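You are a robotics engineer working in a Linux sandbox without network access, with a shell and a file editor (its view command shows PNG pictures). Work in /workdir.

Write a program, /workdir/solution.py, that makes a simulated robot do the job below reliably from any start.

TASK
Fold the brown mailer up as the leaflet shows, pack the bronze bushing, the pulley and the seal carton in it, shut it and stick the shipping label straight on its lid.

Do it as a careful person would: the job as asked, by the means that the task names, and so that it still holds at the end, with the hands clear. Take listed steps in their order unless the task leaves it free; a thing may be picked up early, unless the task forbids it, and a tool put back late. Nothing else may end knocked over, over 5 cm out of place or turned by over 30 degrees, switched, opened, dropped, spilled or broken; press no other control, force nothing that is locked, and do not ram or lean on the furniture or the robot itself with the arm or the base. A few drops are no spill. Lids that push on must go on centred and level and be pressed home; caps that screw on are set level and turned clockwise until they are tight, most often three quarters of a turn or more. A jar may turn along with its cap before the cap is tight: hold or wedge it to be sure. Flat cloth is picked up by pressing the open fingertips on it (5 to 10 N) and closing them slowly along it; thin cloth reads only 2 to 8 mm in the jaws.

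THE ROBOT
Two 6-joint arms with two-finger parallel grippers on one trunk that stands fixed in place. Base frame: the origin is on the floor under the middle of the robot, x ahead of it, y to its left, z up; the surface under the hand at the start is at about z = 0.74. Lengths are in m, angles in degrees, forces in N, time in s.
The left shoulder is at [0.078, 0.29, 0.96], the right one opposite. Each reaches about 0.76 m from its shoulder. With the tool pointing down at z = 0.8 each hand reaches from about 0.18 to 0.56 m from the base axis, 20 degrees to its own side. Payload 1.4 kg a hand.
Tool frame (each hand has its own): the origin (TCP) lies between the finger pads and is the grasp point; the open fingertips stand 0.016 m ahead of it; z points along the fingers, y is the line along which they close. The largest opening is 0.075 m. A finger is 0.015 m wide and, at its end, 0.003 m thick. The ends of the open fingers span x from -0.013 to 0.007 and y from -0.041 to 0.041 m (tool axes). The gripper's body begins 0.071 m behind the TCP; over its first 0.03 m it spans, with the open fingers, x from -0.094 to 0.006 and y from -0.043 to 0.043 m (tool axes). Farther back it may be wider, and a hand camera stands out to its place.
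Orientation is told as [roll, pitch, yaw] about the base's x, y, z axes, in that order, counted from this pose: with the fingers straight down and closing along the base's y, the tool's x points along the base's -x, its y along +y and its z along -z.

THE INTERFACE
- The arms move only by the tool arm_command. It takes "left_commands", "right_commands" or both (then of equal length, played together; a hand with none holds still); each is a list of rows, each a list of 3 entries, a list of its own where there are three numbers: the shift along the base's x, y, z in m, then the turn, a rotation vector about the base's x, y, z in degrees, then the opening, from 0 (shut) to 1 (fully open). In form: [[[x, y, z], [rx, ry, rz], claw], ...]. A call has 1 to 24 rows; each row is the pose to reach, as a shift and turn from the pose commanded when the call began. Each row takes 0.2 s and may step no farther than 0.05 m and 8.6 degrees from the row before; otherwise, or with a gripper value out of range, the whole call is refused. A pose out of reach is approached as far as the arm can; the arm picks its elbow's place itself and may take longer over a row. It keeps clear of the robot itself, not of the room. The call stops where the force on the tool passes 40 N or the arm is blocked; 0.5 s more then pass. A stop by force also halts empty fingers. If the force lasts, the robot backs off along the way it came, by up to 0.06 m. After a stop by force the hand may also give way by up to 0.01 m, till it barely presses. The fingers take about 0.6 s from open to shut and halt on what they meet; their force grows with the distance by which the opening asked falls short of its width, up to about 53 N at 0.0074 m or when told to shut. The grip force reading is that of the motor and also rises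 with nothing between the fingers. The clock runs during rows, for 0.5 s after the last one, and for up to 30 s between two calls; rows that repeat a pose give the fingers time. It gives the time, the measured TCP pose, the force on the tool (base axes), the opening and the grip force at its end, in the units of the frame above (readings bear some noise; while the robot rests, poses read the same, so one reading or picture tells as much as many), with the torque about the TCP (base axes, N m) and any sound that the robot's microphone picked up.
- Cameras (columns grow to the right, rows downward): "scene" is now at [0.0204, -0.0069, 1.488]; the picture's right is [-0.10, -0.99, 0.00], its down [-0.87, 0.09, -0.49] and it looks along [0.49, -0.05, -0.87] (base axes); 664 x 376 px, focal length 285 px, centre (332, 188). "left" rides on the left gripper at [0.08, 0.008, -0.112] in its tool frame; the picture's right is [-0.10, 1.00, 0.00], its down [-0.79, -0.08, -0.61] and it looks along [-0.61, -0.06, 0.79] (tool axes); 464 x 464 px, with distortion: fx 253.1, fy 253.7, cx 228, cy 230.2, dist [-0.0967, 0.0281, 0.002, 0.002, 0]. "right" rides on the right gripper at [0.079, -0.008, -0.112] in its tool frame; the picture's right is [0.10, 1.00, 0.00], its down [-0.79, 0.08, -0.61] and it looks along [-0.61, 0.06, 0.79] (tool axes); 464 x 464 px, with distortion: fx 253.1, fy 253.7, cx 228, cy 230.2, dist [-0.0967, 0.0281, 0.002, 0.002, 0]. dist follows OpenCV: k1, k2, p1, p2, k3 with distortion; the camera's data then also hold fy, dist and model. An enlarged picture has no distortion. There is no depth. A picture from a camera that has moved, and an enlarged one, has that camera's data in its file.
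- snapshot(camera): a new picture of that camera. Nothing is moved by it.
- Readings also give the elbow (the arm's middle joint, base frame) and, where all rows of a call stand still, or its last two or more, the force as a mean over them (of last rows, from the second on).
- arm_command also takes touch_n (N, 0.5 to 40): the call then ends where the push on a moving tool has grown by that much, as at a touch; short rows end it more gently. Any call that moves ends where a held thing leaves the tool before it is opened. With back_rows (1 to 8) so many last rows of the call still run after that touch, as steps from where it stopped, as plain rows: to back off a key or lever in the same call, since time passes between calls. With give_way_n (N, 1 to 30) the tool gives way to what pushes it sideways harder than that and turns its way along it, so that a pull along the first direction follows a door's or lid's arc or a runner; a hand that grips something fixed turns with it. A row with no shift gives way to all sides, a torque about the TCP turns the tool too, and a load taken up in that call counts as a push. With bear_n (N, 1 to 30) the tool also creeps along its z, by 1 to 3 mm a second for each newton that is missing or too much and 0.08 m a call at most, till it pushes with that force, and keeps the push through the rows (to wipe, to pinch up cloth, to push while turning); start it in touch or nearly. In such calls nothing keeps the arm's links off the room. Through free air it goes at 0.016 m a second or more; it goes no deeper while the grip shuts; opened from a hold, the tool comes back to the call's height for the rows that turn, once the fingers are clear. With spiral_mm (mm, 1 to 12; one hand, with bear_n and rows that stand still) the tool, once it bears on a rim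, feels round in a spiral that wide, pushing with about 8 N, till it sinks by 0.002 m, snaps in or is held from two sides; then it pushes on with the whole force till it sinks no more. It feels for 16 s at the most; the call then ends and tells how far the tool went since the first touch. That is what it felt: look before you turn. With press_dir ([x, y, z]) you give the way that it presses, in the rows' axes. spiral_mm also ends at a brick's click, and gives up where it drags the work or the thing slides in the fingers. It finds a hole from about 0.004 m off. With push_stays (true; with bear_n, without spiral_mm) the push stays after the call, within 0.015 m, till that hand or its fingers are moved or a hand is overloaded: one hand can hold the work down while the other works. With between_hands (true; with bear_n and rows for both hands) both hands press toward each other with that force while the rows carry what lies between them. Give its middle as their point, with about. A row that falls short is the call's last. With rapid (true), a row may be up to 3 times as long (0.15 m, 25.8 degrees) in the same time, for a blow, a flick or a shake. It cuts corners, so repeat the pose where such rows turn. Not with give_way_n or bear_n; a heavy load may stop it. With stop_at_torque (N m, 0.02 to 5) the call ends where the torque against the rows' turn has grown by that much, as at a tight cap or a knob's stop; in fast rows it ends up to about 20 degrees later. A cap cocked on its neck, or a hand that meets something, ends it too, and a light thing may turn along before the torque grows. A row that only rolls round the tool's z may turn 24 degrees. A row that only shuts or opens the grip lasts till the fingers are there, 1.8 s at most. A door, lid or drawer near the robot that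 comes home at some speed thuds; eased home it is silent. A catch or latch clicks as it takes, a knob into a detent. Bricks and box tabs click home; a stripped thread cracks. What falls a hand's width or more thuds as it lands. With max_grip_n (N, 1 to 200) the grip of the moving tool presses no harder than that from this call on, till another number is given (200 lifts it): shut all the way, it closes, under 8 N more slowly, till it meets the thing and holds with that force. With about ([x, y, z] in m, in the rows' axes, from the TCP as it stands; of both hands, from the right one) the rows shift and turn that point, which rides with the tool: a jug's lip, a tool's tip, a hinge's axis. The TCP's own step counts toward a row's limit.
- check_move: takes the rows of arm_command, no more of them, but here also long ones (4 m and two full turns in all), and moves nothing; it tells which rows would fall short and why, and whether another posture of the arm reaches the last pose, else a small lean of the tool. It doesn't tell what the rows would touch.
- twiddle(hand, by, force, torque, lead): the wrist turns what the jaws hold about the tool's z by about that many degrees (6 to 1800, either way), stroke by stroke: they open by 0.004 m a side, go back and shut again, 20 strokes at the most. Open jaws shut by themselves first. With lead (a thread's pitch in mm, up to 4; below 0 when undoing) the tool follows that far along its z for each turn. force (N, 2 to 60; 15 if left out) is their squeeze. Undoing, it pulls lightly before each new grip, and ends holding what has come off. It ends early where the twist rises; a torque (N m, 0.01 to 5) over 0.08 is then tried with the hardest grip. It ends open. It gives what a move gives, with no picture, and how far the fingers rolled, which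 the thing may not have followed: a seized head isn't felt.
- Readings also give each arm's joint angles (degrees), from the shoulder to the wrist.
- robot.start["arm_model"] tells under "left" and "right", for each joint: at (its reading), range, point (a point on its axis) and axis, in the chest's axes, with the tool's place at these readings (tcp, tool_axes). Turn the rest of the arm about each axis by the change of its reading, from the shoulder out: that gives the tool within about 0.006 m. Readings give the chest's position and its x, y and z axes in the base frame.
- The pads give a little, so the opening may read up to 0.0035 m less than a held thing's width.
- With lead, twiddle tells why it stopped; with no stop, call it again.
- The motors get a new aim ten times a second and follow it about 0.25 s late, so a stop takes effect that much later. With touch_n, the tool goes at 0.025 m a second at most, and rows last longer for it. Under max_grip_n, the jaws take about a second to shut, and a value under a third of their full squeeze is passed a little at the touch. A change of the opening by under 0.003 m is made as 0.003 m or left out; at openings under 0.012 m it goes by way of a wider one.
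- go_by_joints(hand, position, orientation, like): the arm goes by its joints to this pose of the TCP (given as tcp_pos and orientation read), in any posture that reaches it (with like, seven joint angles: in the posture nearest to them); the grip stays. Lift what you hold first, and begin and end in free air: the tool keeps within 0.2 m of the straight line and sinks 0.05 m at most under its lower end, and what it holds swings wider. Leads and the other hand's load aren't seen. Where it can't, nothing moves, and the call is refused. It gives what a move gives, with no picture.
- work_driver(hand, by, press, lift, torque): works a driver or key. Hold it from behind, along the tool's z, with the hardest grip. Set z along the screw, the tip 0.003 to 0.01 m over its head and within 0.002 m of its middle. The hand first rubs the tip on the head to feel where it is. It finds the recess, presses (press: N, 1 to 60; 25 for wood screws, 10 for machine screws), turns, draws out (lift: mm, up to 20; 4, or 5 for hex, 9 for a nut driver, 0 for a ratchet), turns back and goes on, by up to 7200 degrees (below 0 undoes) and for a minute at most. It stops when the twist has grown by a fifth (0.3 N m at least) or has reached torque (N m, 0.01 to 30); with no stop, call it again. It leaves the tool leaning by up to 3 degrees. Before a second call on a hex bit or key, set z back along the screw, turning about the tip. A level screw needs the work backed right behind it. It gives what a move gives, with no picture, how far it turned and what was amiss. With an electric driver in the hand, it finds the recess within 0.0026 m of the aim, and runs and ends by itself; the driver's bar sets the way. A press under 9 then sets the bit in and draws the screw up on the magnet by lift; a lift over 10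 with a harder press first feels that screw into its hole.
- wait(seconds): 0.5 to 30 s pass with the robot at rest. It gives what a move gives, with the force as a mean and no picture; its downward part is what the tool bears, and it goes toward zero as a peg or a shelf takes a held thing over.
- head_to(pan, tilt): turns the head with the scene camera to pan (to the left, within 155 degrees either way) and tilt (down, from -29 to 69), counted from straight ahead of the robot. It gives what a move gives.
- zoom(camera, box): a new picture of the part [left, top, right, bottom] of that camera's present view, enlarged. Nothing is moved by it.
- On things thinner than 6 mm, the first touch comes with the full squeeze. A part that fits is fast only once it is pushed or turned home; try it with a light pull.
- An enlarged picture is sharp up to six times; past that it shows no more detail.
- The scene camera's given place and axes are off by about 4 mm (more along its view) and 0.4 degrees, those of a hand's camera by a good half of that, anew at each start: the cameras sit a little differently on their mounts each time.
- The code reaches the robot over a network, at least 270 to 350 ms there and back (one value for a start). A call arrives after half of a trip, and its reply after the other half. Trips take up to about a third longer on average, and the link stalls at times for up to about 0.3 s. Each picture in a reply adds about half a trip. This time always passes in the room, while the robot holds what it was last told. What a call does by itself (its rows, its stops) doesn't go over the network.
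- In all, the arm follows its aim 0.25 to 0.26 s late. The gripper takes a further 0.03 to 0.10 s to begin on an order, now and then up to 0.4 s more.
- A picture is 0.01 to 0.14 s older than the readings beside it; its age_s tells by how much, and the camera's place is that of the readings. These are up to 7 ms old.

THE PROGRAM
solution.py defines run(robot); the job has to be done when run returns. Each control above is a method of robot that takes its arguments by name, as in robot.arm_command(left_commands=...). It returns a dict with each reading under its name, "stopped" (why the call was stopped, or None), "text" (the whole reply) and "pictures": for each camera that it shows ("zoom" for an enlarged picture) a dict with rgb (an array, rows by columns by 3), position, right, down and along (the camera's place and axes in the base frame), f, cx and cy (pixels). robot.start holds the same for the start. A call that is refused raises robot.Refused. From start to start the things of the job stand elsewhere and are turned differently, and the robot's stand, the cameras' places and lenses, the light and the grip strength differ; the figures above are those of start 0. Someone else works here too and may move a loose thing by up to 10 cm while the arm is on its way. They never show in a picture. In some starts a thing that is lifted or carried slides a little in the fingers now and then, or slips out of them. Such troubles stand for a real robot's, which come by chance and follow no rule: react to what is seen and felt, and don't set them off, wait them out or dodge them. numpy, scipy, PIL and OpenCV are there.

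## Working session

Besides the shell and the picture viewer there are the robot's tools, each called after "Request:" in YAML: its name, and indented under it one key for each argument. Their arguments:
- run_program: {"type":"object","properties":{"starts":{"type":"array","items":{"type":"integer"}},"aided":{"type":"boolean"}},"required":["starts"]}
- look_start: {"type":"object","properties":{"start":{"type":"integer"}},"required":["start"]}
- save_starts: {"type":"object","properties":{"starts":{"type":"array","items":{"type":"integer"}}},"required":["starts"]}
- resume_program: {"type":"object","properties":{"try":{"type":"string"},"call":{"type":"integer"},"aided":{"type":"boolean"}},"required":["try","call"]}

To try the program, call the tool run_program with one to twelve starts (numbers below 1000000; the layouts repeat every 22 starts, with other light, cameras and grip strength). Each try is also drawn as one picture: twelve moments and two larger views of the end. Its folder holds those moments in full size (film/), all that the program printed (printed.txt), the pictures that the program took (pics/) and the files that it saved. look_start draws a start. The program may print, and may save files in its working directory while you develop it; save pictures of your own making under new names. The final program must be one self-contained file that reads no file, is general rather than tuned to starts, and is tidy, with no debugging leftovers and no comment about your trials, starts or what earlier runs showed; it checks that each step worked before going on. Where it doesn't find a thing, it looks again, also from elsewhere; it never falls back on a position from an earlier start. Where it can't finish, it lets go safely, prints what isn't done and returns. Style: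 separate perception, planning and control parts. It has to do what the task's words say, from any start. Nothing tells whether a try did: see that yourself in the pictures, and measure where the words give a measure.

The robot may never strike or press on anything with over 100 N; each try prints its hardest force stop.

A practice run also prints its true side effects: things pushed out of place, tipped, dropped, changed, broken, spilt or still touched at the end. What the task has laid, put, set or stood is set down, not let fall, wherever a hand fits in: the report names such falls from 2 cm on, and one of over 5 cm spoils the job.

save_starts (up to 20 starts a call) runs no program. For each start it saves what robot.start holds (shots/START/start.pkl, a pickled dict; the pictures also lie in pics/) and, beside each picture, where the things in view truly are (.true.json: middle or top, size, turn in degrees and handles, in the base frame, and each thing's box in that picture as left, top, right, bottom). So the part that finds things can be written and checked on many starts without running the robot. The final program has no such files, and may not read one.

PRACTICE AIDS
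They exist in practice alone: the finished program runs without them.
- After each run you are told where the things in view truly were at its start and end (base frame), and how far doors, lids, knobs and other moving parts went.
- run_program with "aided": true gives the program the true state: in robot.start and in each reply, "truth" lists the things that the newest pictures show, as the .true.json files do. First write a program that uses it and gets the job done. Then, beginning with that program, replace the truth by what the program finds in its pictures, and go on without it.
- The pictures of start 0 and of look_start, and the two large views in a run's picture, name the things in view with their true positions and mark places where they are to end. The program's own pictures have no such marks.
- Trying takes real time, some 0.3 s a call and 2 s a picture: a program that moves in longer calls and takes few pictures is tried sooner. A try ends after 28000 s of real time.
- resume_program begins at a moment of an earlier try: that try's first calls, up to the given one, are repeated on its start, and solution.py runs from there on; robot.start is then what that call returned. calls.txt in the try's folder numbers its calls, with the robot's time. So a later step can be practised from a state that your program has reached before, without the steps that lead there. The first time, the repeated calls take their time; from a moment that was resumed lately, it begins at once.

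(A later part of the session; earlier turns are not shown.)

```bash
cd /workdir && cat src/60_plans.py src/62_strokes.py
```

```text
# ======================================================================================
# Planning: where the work is done
# ======================================================================================


def rest_aim(hand):
    """Out of the scene camera's way."""
    side = CHAINS[hand].side
    return Aim(np.array([0.26, 0.50 * side, 0.96]), turn(UP, 20 * side) @ DOWN, 0.0)


def ready_aim(hand, width=0.0):
    return Aim(np.array([0.30, 0.32 * CHAINS[hand].side, 0.95]), DOWN, width)


def leaning(toward, lean, camera_side):
    """Axes of a tool whose wrist leans from the vertical toward a level direction."""
    level = unit([toward[0], toward[1], 0])
    return turn(np.cross(UP, level), lean) @ tool_axes(-UP, unit([camera_side[0], camera_side[1], 0]))


def room_to_body(balls):
    """How far balls keep from the plate on which the arms stand."""
    return np.maximum(balls[..., 0] - 0.18, balls[..., 2] - 0.895) - balls[..., 3]


def free_sweep(arm, start, end, other_balls, table):
    """Whether an arm keeps off the robot and off whatever may stand on the table between two postures."""
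    for joints in np.linspace(start, end, 8):
        balls = arm.chain.balls(joints, 0.0)
        floor = TABLE_Z + np.where(balls[:, 1] < -0.04, 0.11, 0.05)
        if ((balls[:, 2] - balls[:, 3] < floor).any() or balls[:, 0].max() > table.back - 0.06
                or gap_between(balls, other_balls) < 0.05 or room_to_body(balls[:-12]).min() < 0.015):
            return False
    return True


def calibration_aims(arm, other_arm, mailer, table, count):
    """Poses from which a hand's camera sees the flat blank, with the joints set as differently as may be."""
    random, options = np.random.default_rng(0), []
    other_balls = other_arm.chain.balls(other_arm.joints, other_arm.width)
    for _ in range(600):
        axes = leaning(random.normal(size=2), random.uniform(0, 55), random.normal(size=2))
        gaze = axes @ [-0.61, 0, 0.79]
        tip = mailer.at(0, 25, 0) - random.uniform(0.22, 0.36) * gaze + axes @ (FINGERTIP - HAND_CAMERA)
        joints = arm.joints_for(tip, axes) if gaze[2] < -0.6 and tip[2] > TABLE_Z + 0.06 else None
        if joints is not None and arm.chain.margin(joints) > 8 and free_sweep(arm, arm.joints, joints, other_balls, table):
            options.append((joints, Aim(tip, axes)))
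    visited, aims = [arm.joints], []
    while options and len(aims) < count:
        novelty = [min(np.linalg.norm((joints - seen) * [1, 1, 1, 1, 1.5, 0.5]) for seen in visited) for joints, _ in options]
        joints, aim = options.pop(int(np.argmax(novelty)))
        if free_sweep(arm, visited[-1], joints, other_balls, table):
            visited.append(joints)
            aims.append(aim)
    return aims


class Stand(NamedTuple):
    """Where the mailer stands: the middle of its bottom, and its yaw."""
    x: float
    y: float
    yaw: float

    def at(self, points):
        """The places of points given in the mailer's frame."""
        return np.array(points) @ turn(UP, self.yaw).T + [self.x, self.y, TABLE_Z]

    def holds(self, mailer, shift, degrees):
        return np.hypot(*(mailer.origin[:2] - self[:2])) < shift and abs(wrap(mailer.yaw - self.yaw)) < degrees

    @staticmethod
    def of(mailer):
        return Stand(*mailer.origin[:2], mailer.yaw)


def room_for_blank(stand, belief):
    """How far the flat blank would keep from the label feeder and from what stands at the back."""
    rim, label = stand.at(RIM_POINT[::3]), belief.things[LABEL]
    beside = np.abs((rim - label.at(FEEDER_MIDDLE)) @ turn(UP, label.yaw))[:, :2] - 0.06
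    return min(np.where(beside.max(1) > 0, np.linalg.norm(np.maximum(beside, 0), axis=1), beside.max(1)).min(),
               belief.table.back - rim[:, 0].max() + 0.01)


def stand_for_walls(belief):
    """Turned so that one hand gets under the lid from the side while the other holds the bottom."""
    x = min(max(0.39, belief.table.front + 0.075), belief.table.back - 0.285)
    stands = [Stand(x, y, -60) for y in np.arange(0.05, 0.16, 0.01)]
    return max(stands, key=lambda stand: min(room_for_blank(stand, belief), 0.03))


def stand_for_sides(belief):
    """Square to the robot, with room for the right hand between the mailer and the feeder."""
    return Stand(max(0.40, belief.table.front + 0.045), 0.135, -90)


def stand_for_lid(belief):
    """Within the reach of both hands from above."""
    return Stand(max(0.395, belief.table.front + 0.055), 0.03, -90)


TURNING_POINT = np.array([0.0, 0.035, 0.0])  # the middle of the flat blank's outline


def stands_along(corners, step=15.0):
    """Stands on the way through corners (x, y of the turning point, yaw), at most a step of yaw or 2 mm a degree apart."""
    poses = [corners[0]]
    for a, b in zip(corners, corners[1:]):
        count = int(np.ceil(max(abs(b[2] - a[2]), np.hypot(*(b - a)[:2]) / (2 * MM)) / step - 1e-6))
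        poses += list(np.linspace(a, b, count + 1)[1:])
    return [Stand(*(pose[:2] - turn(UP, pose[2])[:2] @ TURNING_POINT), pose[2]) for pose in poses]


def drag_route(belief, goal):
    """The corners of a way along which the flat blank can be dragged and turned to a stand."""
    mailer = belief.mailer()
    start, end = Stand.of(mailer).at(TURNING_POINT)[:2], goal.at(TURNING_POINT)[:2]
    need = min(room_for_blank(Stand.of(mailer), belief), room_for_blank(goal, belief), 0.025) - 0.003
    swing, routes = wrap(goal.yaw - mailer.yaw), []
    for yaw in (mailer.yaw + swing, mailer.yaw + swing - 360 * np.sign(swing)):
        first, last = np.r_[start, mailer.yaw], np.r_[end, yaw]
        routes.append([first, last])
        for pivot in [(end[0] + x, y) for x in (-0.04, -0.02, 0.0, 0.04) for y in np.arange(0.0, 0.24, 0.03)]:
            before, after = np.r_[pivot, mailer.yaw], np.r_[pivot, yaw]
            routes += [[first, before, last], [first, after, last], [first, before, after, last]]

    def cost(route):
        stands = stands_along(route)
        room = min(room_for_blank(stand, belief) for stand in stands)
        return len(stands) + 2 * len(route) + 2000 * max(need - room, 0)

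    return min(routes, key=cost)


def work_zone(belief, route):
    """Places on the table that the mailer or the fingers will pass over."""
    blank = np.vstack([RIM_POINT[::3], 0.6 * RIM_POINT[::6]])
    walls, sides = stand_for_walls(belief), stand_for_sides(belief)
    return np.vstack([stand.at(blank) for stand in stands_along(route)] + [
        sides.at(blank[blank[:, 1] < 0.12]),
        walls.at([(-0.13, y, 0) for y in (0.1, 0.16, 0.22, 0.27)]),
        sides.at([(-0.27, y, 0) for y in (-0.04, 0.0, 0.04)]),
    ])


def room_from(zone, place):
    return np.linalg.norm((zone - place)[:, :2], axis=1).min()


def parking_places(belief, zone, name):
    """Bare places outside the work zone where a part can wait, the best first."""
    others = np.array([sighting.place for key, sighting in belief.things.items() if key != name])

    def cost(place):
        reach = np.hypot(*(place - CHAINS["left"].base)[:2])
        return (max(0.065 - room_from(zone, place), 0) * 30 + max(0.08 - room_from(others, place), 0) * 40
                + max(abs(reach - 0.41) - 0.07, 0) * 6 - min(room_from(zone, place), 0.12))

    table = belief.table
    places = [np.array([x, y, TABLE_Z]) for x in np.arange(table.front + 0.05, table.back - 0.07, 0.015) for y in np.arange(0.25, 0.6, 0.015)]
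    return sorted(filter(table.is_bare, places), key=cost)


DRAG_FORCE = 8.0
DRAG_PANELS = [name for name in NAMES if name != "bottom" and not name.endswith("top")]


def drag_path(aim, start, end):
    """The aims with which a fingertip, pressed on the card, goes along as the blank moves from one stand to another."""
    swing, first, last = wrap(end.yaw - start.yaw), start.at(TURNING_POINT), end.at(TURNING_POINT)
    shares = np.linspace(0, 1, max(3, int(abs(swing) / 10) + 2))
    tips = np.array([first + share * (last - first) + turn(UP, share * swing) @ (aim.tip - first) for share in shares])
    drags = np.gradient(tips, axis=0)
    drags = 0.55 * drags / np.maximum(np.linalg.norm(drags, axis=1), 2 * MM)[:, None]
    return [Aim(tip, turn(UP, share * swing) @ aim.axes, 0.0, DRAG_FORCE * (drag - UP)) for share, tip, drag in zip(shares, tips, drags)]


def plan_drag(planner, mailer, goal):
    """Where and how the two fingertips are set on the flat blank to drag it to a stand.

    They hold little better than the table does, so they go far apart and on small panels, whose corners travel as they do.
    """
    start, options = Stand.of(mailer), {hand: [] for hand in HANDS}
    swing = wrap(goal.yaw - start.yaw)
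    for name, hand in itertools.product(DRAG_PANELS, HANDS):
        outline = np.c_[PANELS[name].outline, np.full(len(PANELS[name].outline), CARD)]
        points = np.vstack([(outline.min(0) + outline.max(0)) / 2, outline])
        before, after = start.at(points), goal.at(points)
        if min(before[0, 0], after[0, 0]) < planner.belief.table.front + 0.015:
            continue
        to_base, ways = CHAINS[hand].base - (before[0] + after[0]) / 2, list(itertools.product((0, 12, 27, 42), (0, 90, 180, 270)))
        aims = [Aim(before[0], turn(UP, -swing / 2) @ leaning(to_base, lean, turn(UP, roll) @ to_base), 0.0) for lean, roll in ways]
        paths = [[raised(path[step], 3 * MM) for step in (0, len(path) // 2, -1)] for path in (drag_path(aim, start, goal) for aim in aims)]
        cost, number = planner.choose(hand, paths, [[mailer]] * 3, planner.idle(other(hand)), np.array([(lean / 30) ** 2 for lean, _ in ways]))
        if cost < 30:
            travel = np.linalg.norm(after - before, axis=1)
            options[hand].append((cost, travel[0], travel[1:].mean(), aims[number], [planner.swept(hand, [aim]) for aim in paths[number]]))
    best = (np.inf, None)
    for left, right in itertools.product(*options.values()):
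        cost = left[0] + right[0] + 60 * (left[2] + right[2]) / (left[1] + right[1]) - 60 + 1 / max(np.linalg.norm(left[3].tip - right[3].tip), MM)
        if cost < best[0] and all(gap_between(padded(a), padded(b)) > 0.01 for a, b in zip(left[4], right[4])):
            best = cost, dict(zip(HANDS, (left[3], right[3])))
    require_room("right", best[0])
    return best[1]


# ======================================================================================
# Planning: attitudes and ways of the hands
# ======================================================================================


class Touch(NamedTuple):
    """A waypoint of a stroke of the shut fingertips, which leaves the tool's attitude to the planner."""
    place: np.ndarray
    mailers: list  # the shapes that the mailer may have by then
    toward: np.ndarray = NO_PUSH  # the way in which the fingertips face the card
    force: float = 0.0
    back: float = 0.0  # how far the tool is drawn back along its length
    attitudes: np.ndarray = None  # the only tool axes allowed


def sample_attitudes(count=110, steepest=72):
    """Tool axes spread evenly over all leans and rolls."""
    leans = np.degrees(np.arccos(np.linspace(1, cos(steepest), count)))
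    return np.array([
        leaning((cos(137.5 * n), sin(137.5 * n)), lean, (cos(roll), sin(roll)))
        for n, lean in enumerate(leans) for roll in range(0, 360, 18)
    ])


ATTITUDES = sample_attitudes()
NEARBY_TURNS = Rotation.from_rotvec(np.random.default_rng(0).normal(0, 5 * DEG, (200, 3))).as_matrix()


def tips_for(touch, axes):
    """The fingertips' middle when their leading corner is at a touch's place."""
    lead = np.tanh(3 * touch.toward @ axes)
    corner = np.stack([1.5 + 5.5 * lead[..., 0], 3 * lead[..., 1], np.full(lead.shape[:-1], touch.back / MM)], -1) * MM
    return touch.place - (axes @ corner[..., None])[..., 0]


def shortfall(room, scale):
    """A cost that grows with the room that is missing, at the worst place and at all of them."""
    missing = (np.minimum(room, 0) / scale) ** 2
    return 0.7 * missing.max(-1) + 0.3 * missing.sum(-1)


def padded(balls):
    """Balls of an arm, grown by their share of the gap that the two arms keep."""
    return np.concatenate([balls[..., :3], balls[..., 3:] + np.minimum(1.4 * balls[..., 3:], 0.02)], -1)


def strain(chain, joints, push):
    """The cost of a push: the soft joints have to be commanded far beyond their posture."""
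    bend = chain.push_torques(joints, push) / SERVO_STIFFNESS
    commanded = chain.balls(joints + bend, 0.0)[:-12]
    return ((np.linalg.norm(bend) / (15 * DEG)) ** 2 + shortfall(room_to_body(commanded), 2.5 * MM)
            + (max(4 - chain.margin(joints + bend), 0) / 1.5) ** 2)


def clear_of(aim):
    """Where a hand waits before it takes an aim, and after it."""
    return raised(drawn_back(aim, 0.05), 0.02)._replace(push=NO_PUSH)


def require_room(hand, cost, limit=150):
    if cost > limit:
        raise Failure(f"the {hand} hand has no room for its work")


class Planner:
    """Finds attitudes and ways that keep an arm within its reach and off everything that it is not to touch."""

    def __init__(self, arms, belief):
        self.arms, self.belief = arms, belief
        self.target = None  # the thing that a hand is to come close to

    def obstacles(self):
        """Balls that fill what stands on the table."""
        balls = [np.zeros(4)]
        for name, sighting in self.belief.things.items():
            if name == LABEL:
                rows = (0.025, 0.05, 0.085) if name == self.target else (-0.02, 0.01, 0.05, 0.085)
                balls += [np.r_[sighting.at((x, y, -0.023)), 0.022 if name == self.target else 0.03] for x in (-0.04, 0, 0.04) for y in rows]
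            elif name != self.target and is_inside(self.belief.mailer(), sighting):
                balls += [np.r_[point, 0.0] for point in sighting.at(SHAPES[name] * [0.65, 0.65, 0] + 8 * MM * UP)]
            elif name != self.target:
                balls.append(np.r_[sighting.place, 0.025])
        return np.array(balls)

    def idle(self, hand):
        """The balls of an arm at rest."""
        return self.swept(hand, [rest_aim(hand)])

    def costs(self, hand, tips, axes, width, mailers, others=None, caution=1.0, leeway=0.0):
        """How bad poses are (under 1: good, over 20: unfit), and their joint readings.

        Caution multiplies the room that the hand keeps behind its fingertips; leeway is more room all round, for each pose.
        """
        arm = self.arms[hand]
        others = self.arms[other(hand)].balls() if others is None else others
        joints = arm.postures(tips, axes)
        margins = arm.chain.margin(joints)
        costs, fit = np.full(len(tips), np.inf), margins > 3
        if not fit.any():
            return costs, joints
        shape = hand_balls(width)
        spare, leeway = caution * np.clip(0.12 * (-shape[:, 2] - 4 * MM), 0, 8 * MM), np.broadcast_to(leeway, len(tips))[:, None]
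        costs[fit] = (np.maximum(14 - margins[fit], 0) / 4) ** 2 + 0.5 * (1 + axes[fit, 2, 2])
        balls, links = carried(shape, tips[fit], axes[fit]), arm.chain.link_balls(joints[fit])
        numbers = np.flatnonzero(fit)

        def add(cost):
            """Add to the costs, and drop the poses that have become hopeless."""
            nonlocal numbers, balls, links
            costs[numbers] += cost
            keep = costs[numbers] < 40 + 2 * costs[numbers].min()
            costs[numbers[~keep]] += 1000
            numbers, balls, links = numbers[keep], balls[keep], links[keep]

        def forward():
            return np.concatenate([balls, links[:, :5]], 1)

        def large():
            return np.concatenate([balls[:, shape[:, 3] > 5 * MM], links], 1)

        add(shortfall(balls[..., 2] - balls[..., 3] - 2 * spare / caution - leeway[numbers] - TABLE_Z, 3 * MM) + shortfall(room_to_body(forward()), 4 * MM)
            + shortfall(self.belief.table.back - 0.01 - large()[..., 0] - large()[..., 3], 5 * MM)
            + shortfall(np.linalg.norm(links[:, 5:, :3] - balls[:, -1:, :3], axis=2) - 0.085, 5 * MM))
        rods = [ends @ np.swapaxes(axes[numbers], 1, 2) + tips[numbers, None] for ends in hand_rods(width)]
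        add(np.max([shortfall(-m.pierced(*rods), 1.5 * MM) for m in mailers], 0))
        spares = np.r_[spare, [caution * 8 * MM] * 5] + leeway[numbers]
        add(np.max([shortfall(m.distance(forward()[..., :3]) - forward()[..., 3] - spares, 3 * MM) for m in mailers], 0))
        add(shortfall(gaps(padded(large()), padded(others[others[:, 3] > 5 * MM])), 5 * MM))
        add(shortfall(gaps(forward(), self.obstacles()) - np.maximum(leeway[numbers], 12 * MM), 3 * MM))
        return costs, joints

    def choose(self, hand, sequences, shapes, others=None, penalties=0.0):
        """The cost and the number of the best of some sequences of aims, at whose stages the mailer has given shapes."""
        worst = np.zeros(len(sequences))
        for aims, mailers in zip(zip(*sequences), shapes):
            tips, axes, widths, _ = map(np.array, zip(*aims))
            costs, joints = self.costs(hand, tips, axes, widths.max(), mailers, others)
            costs += [strain(CHAINS[hand], q, aim.push) if aim.push.any() and cost < 100 else 0 for aim, q, cost in zip(aims, joints, costs)]
            worst = np.maximum(worst, costs)
        return (worst + penalties).min(), int((worst + penalties).argmin())

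    def stroke(self, hand, phases, others=None):
        """The aims of the best way through the touches, phase by phase."""
        total, postures, history = np.zeros(1), None, []
        for touch in sum(phases, []):
            axes = ATTITUDES if touch.attitudes is None else touch.attitudes
            tips = tips_for(touch, axes)
            costs, joints = self.costs(hand, tips, axes, 0.0, touch.mailers, others)
            best = np.argsort(costs)[:min(500, (costs < 1000).sum())]
            if len(best) == 0:
                raise Failure(f"the {hand} hand finds no way to {np.round(touch.place, 3)}")
            steps = np.zeros((1, len(best))) if postures is None else cdist(postures, joints[best]) / DEG
            steps = (steps / 22) ** 2 + (np.maximum(steps - 28, 0) / 4) ** 2
            ways = total[:, None] + steps
            total, postures = ways.min(0) + costs[best], joints[best]
            history.append((axes[best], ways.argmin(0), costs[best], tips[best], touch))
        aims, worst, index = [], 0.0, total.argmin()
        for axes, before, costs, tips, touch in history[::-1]:
            aims.append(Aim(tips[index], axes[index], 0.0, touch.force * touch.toward))
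            worst, index = max(worst, costs[index]), before[index]
        require_room(hand, worst)
        return [[aims.pop() for _ in phase] for phase in phases]

    def swept(self, hand, aims):
        """The larger balls that an arm fills on its way through aims."""
        arm = self.arms[hand]
        balls = np.vstack([arm.balls(arm.postures(aim.tip, aim.axes), aim.width) for aim in aims])
        return balls[balls[:, 3] > 5 * MM]

    def hold(self, hand, places, force, mailers, others):
        """The best way to hold the card down at one of some places while the other arm works."""
        chain, options = CHAINS[hand], []

        def rate(place, axes, count):
            tips = tips_for(Touch(place, None, -UP), axes)
            costs, joints = self.costs(hand, tips, axes, 0.0, mailers, others, 1.8)
            best = np.argsort(costs)[:min(count, (costs < 1000).sum())]
            costs = costs[best] + self.costs(hand, tips[best] - 0.05 * axes[best, :, 2] + 0.02 * UP, axes[best], 0.0, mailers[:1], None, 1.8)[0]
            for cost, index in zip(costs, best):
                options.append((cost + strain(chain, joints[index], -force * UP), place, Aim(tips[index], axes[index], 0.0)))
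            options.sort(key=lambda option: option[0])

        for place in places:
            rate(place, ATTITUDES[ATTITUDES[:, 2, 2] < -cos(52)], 30)
        for _, place, aim in options[:4]:
            rate(place, NEARBY_TURNS @ aim.axes, 10)
        require_room(hand, options[0][0] if options else np.inf, 600)
        return options[0][2]

    def route(self, hand, aim, low=False):
        """Aims between which the arm can swing joint by joint from where it is to another aim; with a load, low ones."""
        arm, mailers = self.arms[hand], [self.belief.mailer(), self.belief.mailer(self.belief.seen)]
        here, width = arm.aim(), max(aim.width or 0.0, arm.width)
        start, goal = arm.row.wanted, arm.joints_for(aim.tip, aim.axes)
        if goal is None:
            raise Failure(f"the {hand} hand cannot reach {np.round(aim.tip, 3)}")

        def rate(joints):
            tips, axes = arm.poses(joints)
            apart = np.minimum(np.linalg.norm(tips - here.tip, axis=1), np.linalg.norm(tips - aim.tip, axis=1))
            costs = self.costs(hand, tips, axes, width, mailers, leeway=np.clip(0.25 * apart, 0.002, 0.03))[0]
            return np.clip(costs - 1.5, 0, 500) + low * np.maximum(tips[:, 2] - max(here.tip[2], aim.tip[2]) - 0.04, 0) / 0.1

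        def edge_cost(first, second):
            return rate(np.linspace(first, second, 3 + int(np.abs(second - first).max() / (4 * DEG)))[1:-1]).sum()

        if edge_cost(start, goal) < 0.3:
            return [aim]
        handy = [ready_aim(hand)] + [shifted(end, far) for end in (here, aim) for shifted in (raised, drawn_back) for far in (0.04, 0.08, 0.14)]
        handy = np.array([arm.postures(point.tip, point.axes) for point in handy])
        random = np.random.default_rng(0)
        scattered = start + random.uniform(size=(200, 1)) * (goal - start) + random.normal(size=(200, 6)) * [18, 20, 22, 22, 22, 12] * DEG
        handy, scattered = (joints[arm.chain.margin(joints) > 6] for joints in (handy, scattered))
        postures = np.vstack([start, goal, handy, scattered[rate(scattered) <= 0.3 * low][:40]])
        tips, axes = arm.poses(postures)
        return [Aim(tips[number], axes[number], aim.width) for number in cheapest_path(postures, edge_cost)[1:-1]] + [aim]


def cheapest_path(postures, edge_cost, patience=150):
    """The numbers of the postures on the best way from the first to the second; edges are rated as they come up."""
    weights = 0.3 + cdist(postures, postures, "chebyshev") / (40 * DEG)
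    rated = np.zeros(weights.shape, bool)
    while True:
        before = dijkstra(np.where(rated | (rated.sum() < 2 * patience), weights, np.inf), indices=0, return_predecessors=True)[1]
        path = [1]
        while path[0] != 0:
            path.insert(0, before[path[0]])
        unrated = [(a, b) for a, b in zip(path, path[1:]) if not rated[a, b]]
        if not unrated:
            return path
        for a, b in unrated:
            weights[a, b] = weights[b, a] = weights[a, b] + edge_cost(postures[a], postures[b])
            rated[a, b] = rated[b, a] = True
```

```bash
cd /workdir && sed -n 1,330p src/70_steps.py
```

```text
# ======================================================================================
# The job, step by step
# ======================================================================================


class Job:
    def __init__(self, robot):
        self.belief = Belief()
        self.rig = Rig(robot, self.belief)
        self.eyes = Eyes(self.rig, self.belief)
        self.planner = Planner(self.rig.arms, self.belief)
        self.hands = Hands(self.rig, self.planner)
        self.doubted = {}  # sightings of things that a hand's camera did not bear out
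        self.pinch_tilts = {}  # for each flap, how the jaws are tilted as they press beside it
        self.label_grip = None  # how the right hand holds the label, while it does
        self.label_pressed = False

    def steps(self):
        return [
            ("finding the mailer, the parts and the label", self.get_bearings),
            ("laying out the blank", self.lay_out),
            ("folding the front and back walls", self.fold_walls),
            ("folding the ears", self.fold_ears),
            ("rolling the side walls", self.roll_sides),
            ("folding the tuck flap and the wings", self.fold_lid_flaps),
            ("packing the parts", self.pack),
            ("shutting the lid", self.shut),
            ("sticking the label on", self.label),
        ]

    @property
    def mailer(self):
        return self.belief.mailer()

    def achieve(self, goal, done, action, *arguments, tries=5):
        """Repeat an action, with a look at the mailer after it, till its goal is met."""
        for _ in range(tries):
            if done():
                return
            try:
                action(*arguments)
                self.hands.retire()
            except Failure as trouble:
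                print(f"Trouble with {goal}: {trouble}")
                self.hands.recover()
            self.planner.target = None
            self.eyes.look()
        if not done():
            raise Failure(f"{goal} did not come right")

    def fold(self, crease, least, action, *arguments):
        self.achieve(f"the {crease}", lambda: self.mailer.angles[crease] > least, action, *arguments)

    def confirm(self, planned):
        """Make sure, with a hand about to touch it, that the mailer lies where the plan has it."""
        self.eyes.glance()
        if not Stand.of(planned).holds(self.mailer, 0.008, 4):
            raise Failure("the mailer has been moved")

    def confirm_thing(self, hand, name):
        """Make sure, with the camera of the hand that is about to take it, that a thing lies where it was seen.

        A doubt is settled if the head's camera has found the thing at the same place again since.
        """
        seen, doubted = self.belief.things[name], self.doubted.get(name)
        near = self.eyes.sight_from(hand, name, seen.place, 0.03)
        if doubted is not None and np.linalg.norm(doubted.place - seen.place) < 0.006:
            return near or seen
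        if near is None or np.linalg.norm(near.place - seen.place) > 0.016 or name == CARTON and abs(sin(near.yaw - seen.yaw)) > 0.25:
            self.doubted[name] = seen
            raise Failure(f"the {name} may have been moved")
        return near

    # ---------------------------------------------------------------------- finding things

    def get_bearings(self):
        self.rig.swing({hand: [rest_aim(hand)] for hand in HANDS})
        self.eyes.find_flat_blank()
        for hand in HANDS:
            self.calibrate(hand)
        self.belief.fix_calibration()
        for name in (LABEL, *PARTS):
            self.eyes.find(name)
        self.eyes.look()

    def calibrate(self, hand):
        rig, colours = self.rig, []
        rig.swing({hand: [ready_aim(hand)]})
        for aim in calibration_aims(rig.arms[hand], rig.arms[other(hand)], self.mailer, self.belief.table, 9):
            try:
                rig.swing({hand: [aim]}, hold=3)
            except Stopped:
                rig.swing({hand: [ready_aim(hand)]}, hold=2)
                rig.resync(hand)
                continue
            colours += filter(None, [self.eyes.calibrate_with(hand)])
            if len(colours) == 6:
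                break
        rig.swing({hand: [ready_aim(hand), rest_aim(hand)]})
        if len(colours) < 3:
            raise Failure(f"the {hand} hand's camera does not find the mailer")
        self.belief.colours[hand] = Colours(*np.median(colours, axis=0))

    # ---------------------------------------------------------------------- moving the mailer

    def lay_out(self):
        goal = stand_for_walls(self.belief)
        zone = work_zone(self.belief, drag_route(self.belief, goal))
        for name in sorted(PARTS, key=lambda name: -room_from(zone, self.belief.things[name].place)):
            self.achieve(f"setting the {name} aside", lambda: self.is_aside(name, zone), self.set_aside, name, zone)
        self.drag_to(goal)

    def drag_to(self, goal):
        self.achieve("dragging the blank", lambda: goal.holds(self.mailer, 0.012, 4), self.drag_along, goal, tries=8)

    def drag_along(self, goal):
        for _ in range(4):
            stands = [stand for stand in stands_along(drag_route(self.belief, goal), 50) if not stand.holds(self.mailer, 0.02, 6)]
            self.drag(stands[0] if stands else goal)
            if goal.holds(self.mailer, 0.012, 4):
                return

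    def drag(self, goal):
        """Press two fingertips on the flat blank and lead it toward a stand."""
        rig, planned, down = self.rig, self.mailer, -DRAG_FORCE * UP
        aims = plan_drag(self.planner, planned, goal)
        for hand in HANDS:
            if rig.arms[hand].pose()[0][2] < TABLE_Z + 0.15:
                self.hands.travel(hand, ready_aim(hand))
        for hand, aim in aims.items():
            self.hands.travel(hand, raised(aim, 0.06))
        self.confirm(planned)
        rig.move_together({hand: [raised(aim, 8 * MM)] for hand, aim in aims.items()}, hold=1)
        rig.move_together({hand: [aim, Aim(push=down)] for hand, aim in aims.items()}, step=5 * MM, hold=1)
        for _ in range(2):
            paths = {hand: drag_path(aim, Stand.of(self.mailer), goal) for hand, aim in aims.items()}
            self.belief.expect_place(0.01, 3, goal[:2], goal.yaw)
            rig.move_together(paths, step=30 * MM, spin=8, hold=1)
            aims = {hand: path[-1] for hand, path in paths.items()}
            self.eyes.glance()
            if goal.holds(self.mailer, 0.008, 3) or not goal.holds(self.mailer, 0.025, 8):
                break
        tips = {hand: arm.pose()[0] for hand, arm in rig.arms.items()}
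        rig.move_together({hand: [Aim(tip, push=down), Aim(), Aim(tip + 0.01 * UP)] for hand, tip in tips.items()})
        for hand, arm in rig.arms.items():
            self.hands.withdraw(hand, clear_of(arm.aim()).tip - arm.aim().tip)

    def shift_to(self, stand, within=0.012):
        self.achieve("shifting the mailer", lambda: stand.holds(self.mailer, within, 4), self.shift, stand)

    def shift(self, stand):
        """Take the mailer by its front wall and slide it to a stand."""
        planned = self.mailer
        hand, aims = plan_shift(self.planner, planned, stand)
        self.hands.travel(hand, drawn_back(aims[0], 0.05))
        self.confirm(planned)
        self.rig.approach(hand, aims[0])
        self.hands.grip(hand, 15)
        self.belief.expect_place(0.01, 3, stand[:2], stand.yaw)
        if "front wall" in self.belief.springy:
            self.belief.expect({"front wall": 88})
        self.rig.move(hand, *[raised(aim, 4 * MM)._replace(width=0.0) for aim in aims], Aim(aims[-1].tip), hold=2)
        self.hands.release(hand)

    # ---------------------------------------------------------------------- folding

    def held_stroke(self, hand, touches, spots, force, shapes=(), sequel=lambda last: []):
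        """Hold the bottom down with the other hand at one of some spots. Returns the aims of a stroke."""
        planner, planned, holder = self.planner, self.mailer, other(hand)
        aims = sum(planner.stroke(hand, touches(planned), planner.idle(holder)), [])
        aim = planner.hold(holder, [planned.at(*spot, 2.8) for spot in spots], force,
                           [planned] + [planned.folded(folds) for folds in shapes], planner.swept(hand, aims + sequel(aims[-1])))
        self.hands.hover(holder, aim)
        self.confirm(planned)
        self.hands.hold_down(holder, aim, force)
        self.eyes.glance()
        return planner.stroke(hand, touches(self.mailer))

    def bend_up(self, crease):
        """Give a flat flap enough of a bend for a finger to get under it."""
        rig, planned, down = self.rig, self.mailer, -PINCH_FORCE * UP
        hand, pinch = plan_pinch(self.planner, planned, crease)
        self.hands.travel(hand, pinch.hovering())
        self.confirm(planned)
        pinch = pinch._replace(hinge=pinch.hinge + self.mailer.origin - planned.origin)
        wide = min(pinch.length + 0.014, JAW_SPAN)
        inward, level = -pinch.outward * (wide - pinch.length) / 2, self.pinch_tilts.get(crease, -3)
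        rig.move(hand, pinch.aim(level, wide, inward + 6 * MM * UP), hold=2)
        rig.settle(hand)
        rig.move(hand, pinch.aim(level, wide, inward), Aim(push=down), step=3 * MM, hold=1)
        before = rig.arms[hand].pose()[0]
        self.belief.expect({crease: 0.42 * (pinch.tilt - 6)})
        width = self.hands.grip(hand, 12, 0.02, down)
        inward = inward + pinch.outward * (wide - width) / 2
        if width < pinch.length - 0.012:
            inner_slid = (rig.arms[hand].pose()[0] - before) @ pinch.outward > 0
            self.pinch_tilts[crease] = level + (5 if inner_slid else -3)
            raise Failure("a finger has slid over the flap")
        lift = [pinch.aim(tilt, width, inward, down)._replace(width=None) for tilt in np.linspace(level + 3, pinch.tilt, 6)]
        rig.move(hand, *lift, spin=8, hold=1, may_slip=1)
        tip, axes = rig.arms[hand].pose()
        parting = pinch.aim(pinch.tilt, wide).tip - pinch.aim(pinch.tilt, rig.arms[hand].width).tip
        rig.move(hand, Aim(tip + parting, axes, wide, down), step=3 * MM, hold=1, may_slip=2, max_grip_n=200)
        self.hands.gripping.discard(hand)
        rig.move(hand, *self.hands.ease(hand), pinch.leaving())

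    def fold_walls(self):
        self.fold("tuck flap", 12, self.bend_up, "tuck flap")
        self.fold("front wall", 10, self.bend_up, "front wall")
        self.fold("back wall", 74, self.raise_back_wall)
        self.fold("front wall", 74, self.raise_front_wall)

    def raise_back_wall(self):
        if self.mailer.angles["back wall"] < 25:
            self.drag_to(stand_for_walls(self.belief))
        spots = [(x, -24) for x in (-20, 0, 20)]
        phases = self.held_stroke("left", back_wall_touches, spots, 20, [{"back wall": 160, "lid": -58}])
        rest = {"back wall": 92, "lid": -23, "tuck flap": 20, "left back ear": -38, "right back ear": -40}
        self.raise_wall("left", "back wall", phases, rest, self.mailer.way(-0.07, 0, 0.01))

    def raise_front_wall(self):
        spots = itertools.product((-70, -58), (24, 31))
        shapes = [{"front wall": angle} for angle in (75, 100, 130)] + [{"front wall": 158, "left front ear": -75, "right front ear": -75}]
        phases = self.held_stroke("right", front_wall_touches, spots, 22, shapes)
        self.raise_wall("right", "front wall", phases, {"front wall": 96, "left front ear": -42, "right front ear": -42})

    def raise_wall(self, hand, wall, phases, rest, away=None):
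        """Swing a wall up and press it far past upright, against its ears, till the crease has set."""
        rig, mailer = self.rig, self.mailer
        entry, lift, swing, crease = phases
        self.hands.enter(hand, entry)
        self.belief.expect(rest)
        if lift:
            rig.move(hand, lift[0], step=8 * MM, hold=2)
            rig.move(hand, *lift[1:], step=9 * MM)
        offset = self.hands.follow(hand, swing)
        for aim, force in zip(crease, (12, 18, 20)):
            toward = unit(aim.push)
            offset = offset - toward * (offset @ toward)
            rig.move(hand, aim._replace(tip=aim.tip + offset, push=force * toward), step=8 * MM, hold=2)
        for force in (24, 28, 32):
            rig.wait(2)
            if fold_reached(mailer, wall, rig.arms[hand].pose()[0]) > 158:
                break
            rig.move(hand, Aim(push=force * toward), hold=1)
        rig.wait(6)
        self.hands.retrace(hand, swing + crease, away)
        self.hands.let_go(other(hand))

    def fold_ears(self):
        for side, end in itertools.product(HANDS, ("back", "front")):
            self.fold(f"{side} {end} ear", 80, self.fold_ear, side, end)

    def fold_ear(self, side, end):
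        ear, wall = f"{side} {end} ear", end + " wall"
        self.shift_to(stand_for_sides(self.belief), 0.02)
        self.achieve(f"easing the {wall}", lambda: self.mailer.angles[wall] < 85, self.nudge, side, end, 55, 48, 77)
        entry, fold = self.held_stroke(side, lambda mailer: ear_touches(mailer, side, end), far_spots(side), 15)
        self.hands.enter(side, entry)
        self.belief.expect({ear: 5, wall: None})
        self.hands.follow(side, fold, stride=3, limit=0.0, blocked=0.024)
        self.belief.expect({ear: 95, wall: 76})
        self.rig.wait(1)
        self.hands.retrace(side, fold[-7:])
        self.hands.let_go(other(side))

    def nudge(self, hand, end, x, height, goal):
        entry, push = self.held_stroke(hand, lambda mailer: nudge_touches(mailer, end, SIGN[hand] * x, height, goal), far_spots(hand), 12)
        self.hands.enter(hand, entry)
        self.belief.expect({end + " wall": goal})
        self.rig.move(hand, *push, step=5 * MM, hold=2)
        self.hands.press_to(hand, push[-1], unit(push[-1].push))
        self.hands.retrace(hand, entry[-1:] + push[:1])
        self.hands.let_go(other(hand))

    def set_wall_upright(self, end):
        if self.mailer.angles[end + " wall"] > 90:
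            self.nudge("right", end, 55, 48, 86)
        else:
            self.nudge("right", end, *((82, 35, 95) if end == "back" else (35, 45, 91)))

    def roll_sides(self):
        for side in ("right", "left"):
            self.achieve(f"the {side} side wall", lambda: self.is_rolled(side), self.roll, side)
        self.belief.hold_fast({"front wall": 90, "back wall": 90})

    def is_rolled(self, side):
        return side + " outer wall" not in self.belief.springy and self.mailer.angles[side + " outer wall"] > 80

    def roll(self, side):
        """Stand a side up, roll its end over the ears and push it down inside till its tabs click."""
        rig, hands, angles = self.rig, self.hands, self.mailer.angles
        self.shift_to(stand_for_sides(self.belief), 0.02)
        if angles[side + " outer wall"] > 35 and angles[side + " wall top"] + angles[side + " inner wall"] > 75:
            down, out = self.hook_again(side)
        else:
            down, out = self.hook(side)
        clicks = rig.clicks
        try:
            self.belief.expect({**rolled_side(side), **side_chain(side, 62, 57, 50)})
            hands.follow(side, down, stride=2, limit=0.0, step=5 * MM)
            self.latch(side, lambda: rig.clicks > clicks)
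        finally:
            if rig.clicks > clicks:
                self.belief.hold_fast(rolled_side(side))
        hands.open(side, 0.03)
        rig.move(side, *out, may_slip=3)
        hands.let_go(other(side))

    def hook(self, side):
        """Lift a side and press its end level over the ears. Returns the aims that take it down, and those out."""
        rig, hands = self.rig, self.hands
        if not self.is_rolled(other(side)):
            for end in ("back", "front"):
                self.achieve(f"righting the {end} wall", lambda: 83 < self.mailer.angles[end + " wall"] < 97, self.set_wall_upright, end)
        if self.mailer.angles[side + " outer wall"] < 8:
            self.fold(side + " inner wall", 9, self.bend_up, side + " inner wall")
            self.shift_to(stand_for_sides(self.belief), 0.02)
        entry, lift = self.held_stroke(side, lambda mailer: roll_touches(self.planner, mailer, side), far_spots(side), 16,
                                       sequel=lambda last: sum(roll_jaws(self.mailer, side, last), []))
        over, level, down, out = roll_jaws(self.mailer, side, lift[-1])
        hands.enter(side, entry)
        self.belief.expect(side_chain(side, 45, 10, 20))
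        rig.move(side, lift[0], step=8 * MM, hold=1)
        hands.follow(side, lift[1:], stride=3, limit=0.0, step=12 * MM)
        if self.rig.arms[side].pose()[0][2] < TABLE_Z + 0.06:
            raise Failure("the finger did not get under the side")
        rig.move(side, *over, hold=1, may_slip=3)
```

```bash
cd /workdir && cat tmp/calw.py; echo ------; cat tmp/caly.py; echo -----; sed -n 1,80p dev/calq.py
```

```text
import sys; args=sys.argv[1:]; sys.argv=['x']; exec(open('/workdir/dev/caljoint.py').read().split("if __name__")[0])
from scipy.optimize import least_squares
ch=CHAINS['left']; FL=np.array([0.08, 0.08, 0.08, 0.3, 0.3, 0.3])*DEG
def jac(q):
    tcp,ax,pts,axes=ch.forward(q); return np.vstack([np.cross(axes,tcp-pts).T,axes.T])
def predict(x,q,tq,model):
    e=x[:6]*DEG+(FL+x[15:21]*DEG)*tq; s=x[6:9]*MM
    if model=='shift': p,A=ch.forward(q+e)[:2]; p=p+s
    elif model=='arm': p,A=ch.forward(q+e)[:2]; p=p+turn(UP,-q[0]/DEG)@s
    elif model=='tool': p,A=ch.forward(q+e)[:2]; p=p+A@s
    elif model=='none': p,A=ch.forward(q+e)[:2]
    elif model=='null':
        J=jac(q)[:3]; p,A=ch.forward(q+e-x[22]*J.T@np.linalg.solve(J@J.T+(x[21]*.01)**2*np.eye(3),J@(x[:6]*DEG)))[:2]; p=p+s
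    elif model=='frac':
        p,A=ch.forward(q+e)[:2]; p=p+s-x[22]*jac(q)[:3]@(x[:6]*DEG)
    return p,A
def fit(D,model,lo):
    D=[d for d in D if d[0][2]>lo*DEG]; TQ=[ch.weight_torques(d[0]) for d in D]
    sd=np.array([3]*6+[12]*3+[2.5]*3+[.25]*3+[.01,.08,.1,.25,.2,.01]+[3,1]+[.3,2,2])
    def res(x,D=D,TQ=TQ,pri=True):
        r=[]
        for (q,tcp,ax,dp,dr),tq in zip(D,TQ):
            p,A=predict(x,q,tq,model); At=turn(UP,x[23])@exp_rot(dr)@ax; c=np.array([.45,0,0]); pt=c+turn(UP,x[23])@(tcp+dp-c)+np.r_[x[24:26],0]*MM
            cam=HAND_CAMERA-FINGERTIP*0
            r.append(np.r_[(p+A@(cam+x[9:12]*MM)-pt-At@cam)/MM,log_rot(A@exp_rot(x[12:15]*DEG)@At.T)/DEG/.2])
        return np.r_[np.ravel(r),x/sd] if pri else np.array(r)
    x0=np.zeros(26); x0[21]=1; o=least_squares(res,x0); return o.x,res(o.x,pri=False),res
if __name__=='__main__':
  for run in args:
    D=pickle.load(open('/workdir/tmp/D_%s.pkl'%run,'rb')); P(run)
    for model in ('none','shift','arm','tool','frac'):
        x,r,_=fit(D,model,52); P('  ',model,'rms',np.round(r.std(0)*[1,1,1,.2,.2,.2],2).tolist(),'offs',np.round(x[:6],1).tolist(),'s',np.round(x[6:9]).tolist(),'mnt',np.round(x[9:12]).tolist(),'fl',np.round(x[16:20],2).tolist(),np.round(x[21:],2).tolist())
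------
import sys; A_=sys.argv[1:]; exec(open('/workdir/tmp/calw.py').read().rsplit("if __name__",1)[0])
_p=predict
def predict(x,q,tq,model):
    e=x[:6]*DEG+(FL+x[15:21]*DEG)*tq; s=x[6:9]*MM
    if model=='shift': return _p(x,q,tq,model)
    if model.startswith('dls'):
        J=jac(q+e*('t' in model))*np.r_[1,1,1,[np.exp(x[22])*.3]*3][:,None]
        return ch.forward(q+e+J.T@np.linalg.solve(J@J.T+(x[21]*.01)**2*np.eye(6),np.r_[s,0,0,0]))[:2]
    if model=='clip':
        d=np.linalg.solve(jac(q),np.r_[s,0,0,0]); c=1/(1+(np.linalg.norm(d)/DEG/(20*abs(x[21])+1))**(2+2*abs(x[22]))); return ch.forward(q+e+c*d)[:2]
    if model=='fade':
        d=np.linalg.solve(jac(q),np.r_[s,0,0,0]); c=1/(1+(np.linalg.norm(d)/DEG/(20*abs(x[21])+1))**(4+4*abs(x[22]))); p,A=ch.forward(q+e)[:2]; return p+c*s,A
for run in A_:
    D=pickle.load(open('/workdir/tmp/D_%s.pkl'%run,'rb')); P(run); low=np.array([d[0][2]<52*DEG for d in D])
    for model in ('shift','dls','dlst','clip','fade'):
        x,r,_=fit(D,model,0); f=lambda r:np.round(np.sqrt((r**2).mean(0))*[1,1,1,.2,.2,.2],2).tolist()
        P('  ',model,f(r[~low]),'low',f(r[low]),'offs',np.round(x[:6],1).tolist(),'s',np.round(x[6:9]).tolist(),np.round(x[21:23],2).tolist())
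-----
"calibration quality: sequential result against a joint refit"
import sys; sys.path.insert(0,'/workdir/dev'); import mk,os,re,glob; os.chdir('/workdir/tmp'); exec(mk.source(0))
P=builtins.print
def getview(d):
    n,p,j,w=d['view']; return View(n,dict(p,rgb=cv2.imdecode(p['rgb'],1)),j,w), unplain(Belief(),pickle.loads(d['prior']))
def tip_of(b,h,q,state=None):
    state=b.mean if state is None else state
    t,a=CHAINS[h].tip(q+b.joint_errors(h,q,state)); return t+state[BASE_SHIFT[h]],a
for run in sys.argv[1:]:
    V=pickle.load(open('/workdir/runs/%s/views.pkl'%run,'rb'))
    hv=[k for k in range(2,20) if V[k]['view'][0]!='scene' and V[k]['n']<48]
    vs=[getview(V[k]) for k in hv]; last=getview(V[hv[-1]+1])[1]; first=vs[0][1]
    first.colours=last.colours
    shares=[]
    for (v,b),k in zip(vs,hv):
        nxt=getview(V[k+1])[1]; shares.append('%s%s'%(v.name[0],'' if np.abs(nxt.mean-b.mean).max()>1e-9 else 'X'))
    used=[v for (v,b),s in zip(vs,shares) if 'X' not in s]
    mean,cov,m=fit_edges(first,used,last.mean,(5,3,2,2))
    P(run,' '.join(shares),'joint share %.2f'%match_share(m))
    for h in HANDS:
        o=[]
        for tip,lean in (([.58,.21,.745],20),([.35,.0,.745],10),([.42,.3*CHAINS[h].side,.75],0)):
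            q=CHAINS[h].solve(np.array(tip),leaning(CHAINS[h].base-tip,lean,tip-CHAINS[h].base))
            if np.isnan(q).any(): continue
            rel=lambda s:(tip_of(last,h,q,s)[0]-last.mailer(s).origin)
            J=np.array([(rel(mean+1e-5*e)-rel(mean))/1e-5 for e in np.eye(STATE_SIZE)]).T
            o.append('d%s sd%s'%(np.round((rel(mean)-rel(last.mean))*1e3).astype(int).tolist(),np.round(np.sqrt(np.diag(J@cov@J.T))*1e3,1).tolist()))
        P('  ',h,'offs',np.round(last.mean[OFFSETS[h]]/DEG,1).tolist(),'base',np.round(last.mean[BASE_SHIFT[h]]*1e3).tolist(),*o)
```

```bash
cd /workdir && time python3 tmp/caly.py 113_start4 113_start21 113_start22 113_start31 2>&1 | grep -v "dls\|clip"; cat src/35_edges.py | sed -n 95,199p
```

```text
/workdir/tmp/caly.py:16: RuntimeWarning: Mean of empty slice.
  x,r,_=fit(D,model,0); f=lambda r:np.round(np.sqrt((r**2).mean(0))*[1,1,1,.2,.2,.2],2).tolist()
numpy/_core/_methods.py:136: RuntimeWarning: invalid value encountered in divide
  ret = um.true_divide(
113_start4
   shift [1.12, 0.97, 1.15, 0.13, 0.25, 0.19] low [nan, nan, nan, nan, nan, nan] offs [-0.2, 0.2, -0.6, 4.4, -0.4, -2.4] s [16.0, -0.0, -2.0] [0.0, -0.0]
   fade [1.07, 0.96, 1.14, 0.13, 0.25, 0.19] low [nan, nan, nan, nan, nan, nan] offs [-0.2, 0.2, -0.5, 4.3, -0.4, -2.4] s [17.0, -1.0, -2.0] [-1.08, 0.0]
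113_start21
   shift [1.58, 1.6, 1.64, 0.19, 0.14, 0.26] low [8.68, 5.11, 1.62, 0.21, 0.25, 0.73] offs [0.2, -0.5, -0.1, 5.0, -0.6, -1.5] s [16.0, 3.0, -8.0] [0.0, -0.0]
   fade [1.21, 1.19, 1.58, 0.17, 0.14, 0.26] low [2.05, 2.07, 1.51, 0.21, 0.27, 0.74] offs [0.6, 0.6, 0.4, 3.5, -0.6, -1.5] s [22.0, 6.0, 1.0] [0.82, 0.81]
113_start22
   shift [0.7, 0.93, 0.62, 0.11, 0.11, 0.15] low [1.02, 0.71, 0.73, 0.15, 0.19, 0.15] offs [0.7, -0.3, -0.2, -1.2, 2.2, 0.4] s [-2.0, -1.0, 2.0] [0.0, 0.0]
   fade [0.7, 0.93, 0.62, 0.11, 0.11, 0.15] low [1.03, 0.71, 0.73, 0.15, 0.19, 0.15] offs [0.7, -0.3, -0.2, -1.2, 2.2, 0.4] s [-2.0, -1.0, 2.0] [0.42, 0.03]
113_start31
   shift [1.33, 1.12, 1.39, 0.16, 0.18, 0.22] low [7.6, 1.22, 0.87, 0.13, 0.27, 0.25] offs [0.7, 0.3, -1.3, 4.9, 2.7, -3.7] s [15.0, -3.0, -4.0] [0.0, -0.0]
   fade [0.79, 0.8, 1.36, 0.15, 0.15, 0.21] low [0.59, 1.19, 1.05, 0.14, 0.22, 0.25] offs [0.6, -0.1, -0.2, 3.9, 2.7, -3.9] s [14.0, -2.0, -2.0] [0.49, -0.84]
            play = slice(STATE_SIZE + 6 * number, STATE_SIZE + 6 * number + 6)
            camera, camera_slopes, play_slopes = belief.camera(view, state, state[play])
            outline = Outline(mailer, camera, belief.robot_balls(view, state))
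            slopes = np.zeros((len(outline.points), size))
            slopes[:, :STATE_SIZE], slopes[:, play] = outline.slopes(mailer, camera, camera_slopes, play_slopes)
            offsets, strengths = find_edges(view, outline, reach * MM, belief.colours[view.name])
            noise = np.hypot(0.4, 0.3 * MM * outline.scale)
            blocks.append((slopes, offsets, strengths, noise, reach * MM * outline.scale, outline.panels))
        slopes, offsets, strengths, noise, window, panels = (np.concatenate(part) for part in zip(*blocks))
        step, rows = np.zeros(size), np.arange(len(noise))
        for share in (0.6, 0.45, 0.3, 0.22, 0.16, 0.12):
            width = np.maximum(1.5 * noise, share * window)[:, None]
            misses = offsets - (slopes @ step)[:, None]
            support = np.minimum(strengths / 0.25, 1) / (1 + (misses / width) ** 2) ** 2
            best = support.argmax(1)
            weights = 0.25 * support[rows, best] / np.maximum(noise, 0.5 * width[:, 0]) ** 2
            total = information + (slopes.T * weights) @ slopes
            step = np.linalg.solve(total, information @ (prior - state) + slopes.T @ (weights * offsets[rows, best]))
        state += step
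    matched = np.abs(misses[rows, best]) < 2.5 * noise
    matches = {name: (int(matched[panels == n].sum()), int((panels == n).sum())) for n, name in enumerate(NAMES)}
    return state[:STATE_SIZE], np.linalg.inv(total)[:STATE_SIZE, :STATE_SIZE], matches


def match_share(matches, names=NAMES):
    matched, seen = np.sum([matches[name] for name in names], axis=0)
    return matched / max(seen, 1)


def card_contrast(view):
    """A picture that is 1 on what looks like flat card, -1 on the table and 0 on what has no warm colour."""
    warm = view.warmth > np.percentile(view.warmth, 85) - 0.33
    warm = cv2.erode(warm.astype(np.uint8), np.ones((3, 3))) > 0
    levels = np.clip(np.exp(view.light[warm]), 0, 255).astype(np.uint8)
    threshold = np.log(cv2.threshold(levels, 0, 255, cv2.THRESH_OTSU)[0] + 1)
    contrast = np.where(warm, np.clip((view.light - threshold) / 0.15, -1, 1), 0).astype(np.float32)
    card = [np.median(image[contrast > 0.9]) for image in (view.light, view.warmth, view.yellow)]
    return contrast, Colours(*card, np.median(view.yellow[contrast < -0.9]))


def flat_rim():
    """Points and normals of the flat blank's outer rim."""
    beyond = EDGE_POINT[:, :2] + 6 * MM * EDGE_NORMAL[:, :2]
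    free = np.all([panel.depth_inside(beyond) < 0 for panel in PANELS.values()], axis=0)
    return EDGE_POINT[free], EDGE_NORMAL[free]


RIM_POINT, RIM_NORMAL = flat_rim()


def search_flat_blank(belief, view):
    """Middle, yaw and score (1 at best) of the flat blank, sought over the whole table."""
    cell, low = 4 * MM, np.array([-0.05, -0.6])
    grid = np.stack(np.meshgrid(np.arange(250), np.arange(300), indexing="ij"), -1) * cell + low
    camera = belief.camera(view)[0]
    pixels = camera.project(np.dstack([grid, np.full(grid.shape[:2], TABLE_Z + CARD)]))
    contrast, belief.colours[view.name] = card_contrast(view)
    top_view = cv2.GaussianBlur(read(contrast, pixels) * camera.shows(pixels), (0, 0), 1.0).astype(np.float32)
    best = (-1, None, None)
    for yaw in range(-180, 180, 3):
        kernel = np.zeros((151, 151), np.float32)
        for depth, sign in ((-7 * MM, 1), (7 * MM, -1)):
            cells = np.round((RIM_POINT + depth * RIM_NORMAL) @ turn(UP, yaw).T / cell).astype(int) + 75
            np.add.at(kernel, (cells[:, 0], cells[:, 1]), sign / (2 * len(cells)))
        scores = cv2.filter2D(top_view, -1, kernel, borderType=cv2.BORDER_CONSTANT)
        index = np.unravel_index(scores.argmax(), scores.shape)
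        if scores[index] > best[0]:
            best = (float(scores[index]), grid[index], yaw)
    return best


def align_hand_view(belief, view):
    """A state under which a hand camera's picture of the flat blank roughly fits."""
    contrast, belief.colours[view.name] = card_contrast(view)
    mailer = belief.mailer()
    camera, slopes, _ = belief.camera(view)
    spread = slopes @ belief.cov @ slopes.T + np.diag([0.2 * DEG] * 3 + [MM] * 3) ** 2
    root = np.linalg.cholesky(spread)
    points, normals = RIM_POINT @ mailer.axes.T + mailer.origin, RIM_NORMAL @ mailer.axes.T
    error = np.zeros(6)
    for blur, depth in ((10, 15 * MM), (5, 8 * MM), (2, 4 * MM)):
        image = cv2.GaussianBlur(contrast, (0, 0), blur)

        def cost(guess):
            moved = camera.moved(root @ guess, camera.position)
            inner, outer = moved.project(points - depth * normals), moved.project(points + depth * normals)
            seen = moved.shows(inner) & moved.shows(outer)
            return 0.003 * guess @ guess - np.mean((read(image, inner) - read(image, outer)) * seen)

        error = minimize(cost, error, method="BFGS", options=dict(eps=0.02, maxiter=40)).x
    return belief.mean + belief.cov @ slopes.T @ np.linalg.solve(spread, root @ error)



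def colours_round_blank(belief, view):
    """The colours on both sides of the rim of the flat blank, whose place is known."""
    mailer, camera, balls = belief.mailer(), belief.camera(view)[0], belief.robot_balls(view)

    def medians(depths):
        points = np.vstack([RIM_POINT + depth * RIM_NORMAL for depth in depths]) @ mailer.axes.T + mailer.origin
        pixels = camera.project(points[~hidden_by_balls(camera.position, points, balls, 0.01)])
        values = np.array([read(image, pixels[camera.shows(pixels)]) for image in (view.light, view.warmth, view.yellow)])
        return np.median(values[:, values[1] > belief.colours[view.name].warmth - 0.22], axis=1)

    return Colours(*medians((-0.01, -0.02)), medians((0.01, 0.02, 0.04))[2])
real	2m31.410s
user	3m3.067s
sys	0m0.062s
```

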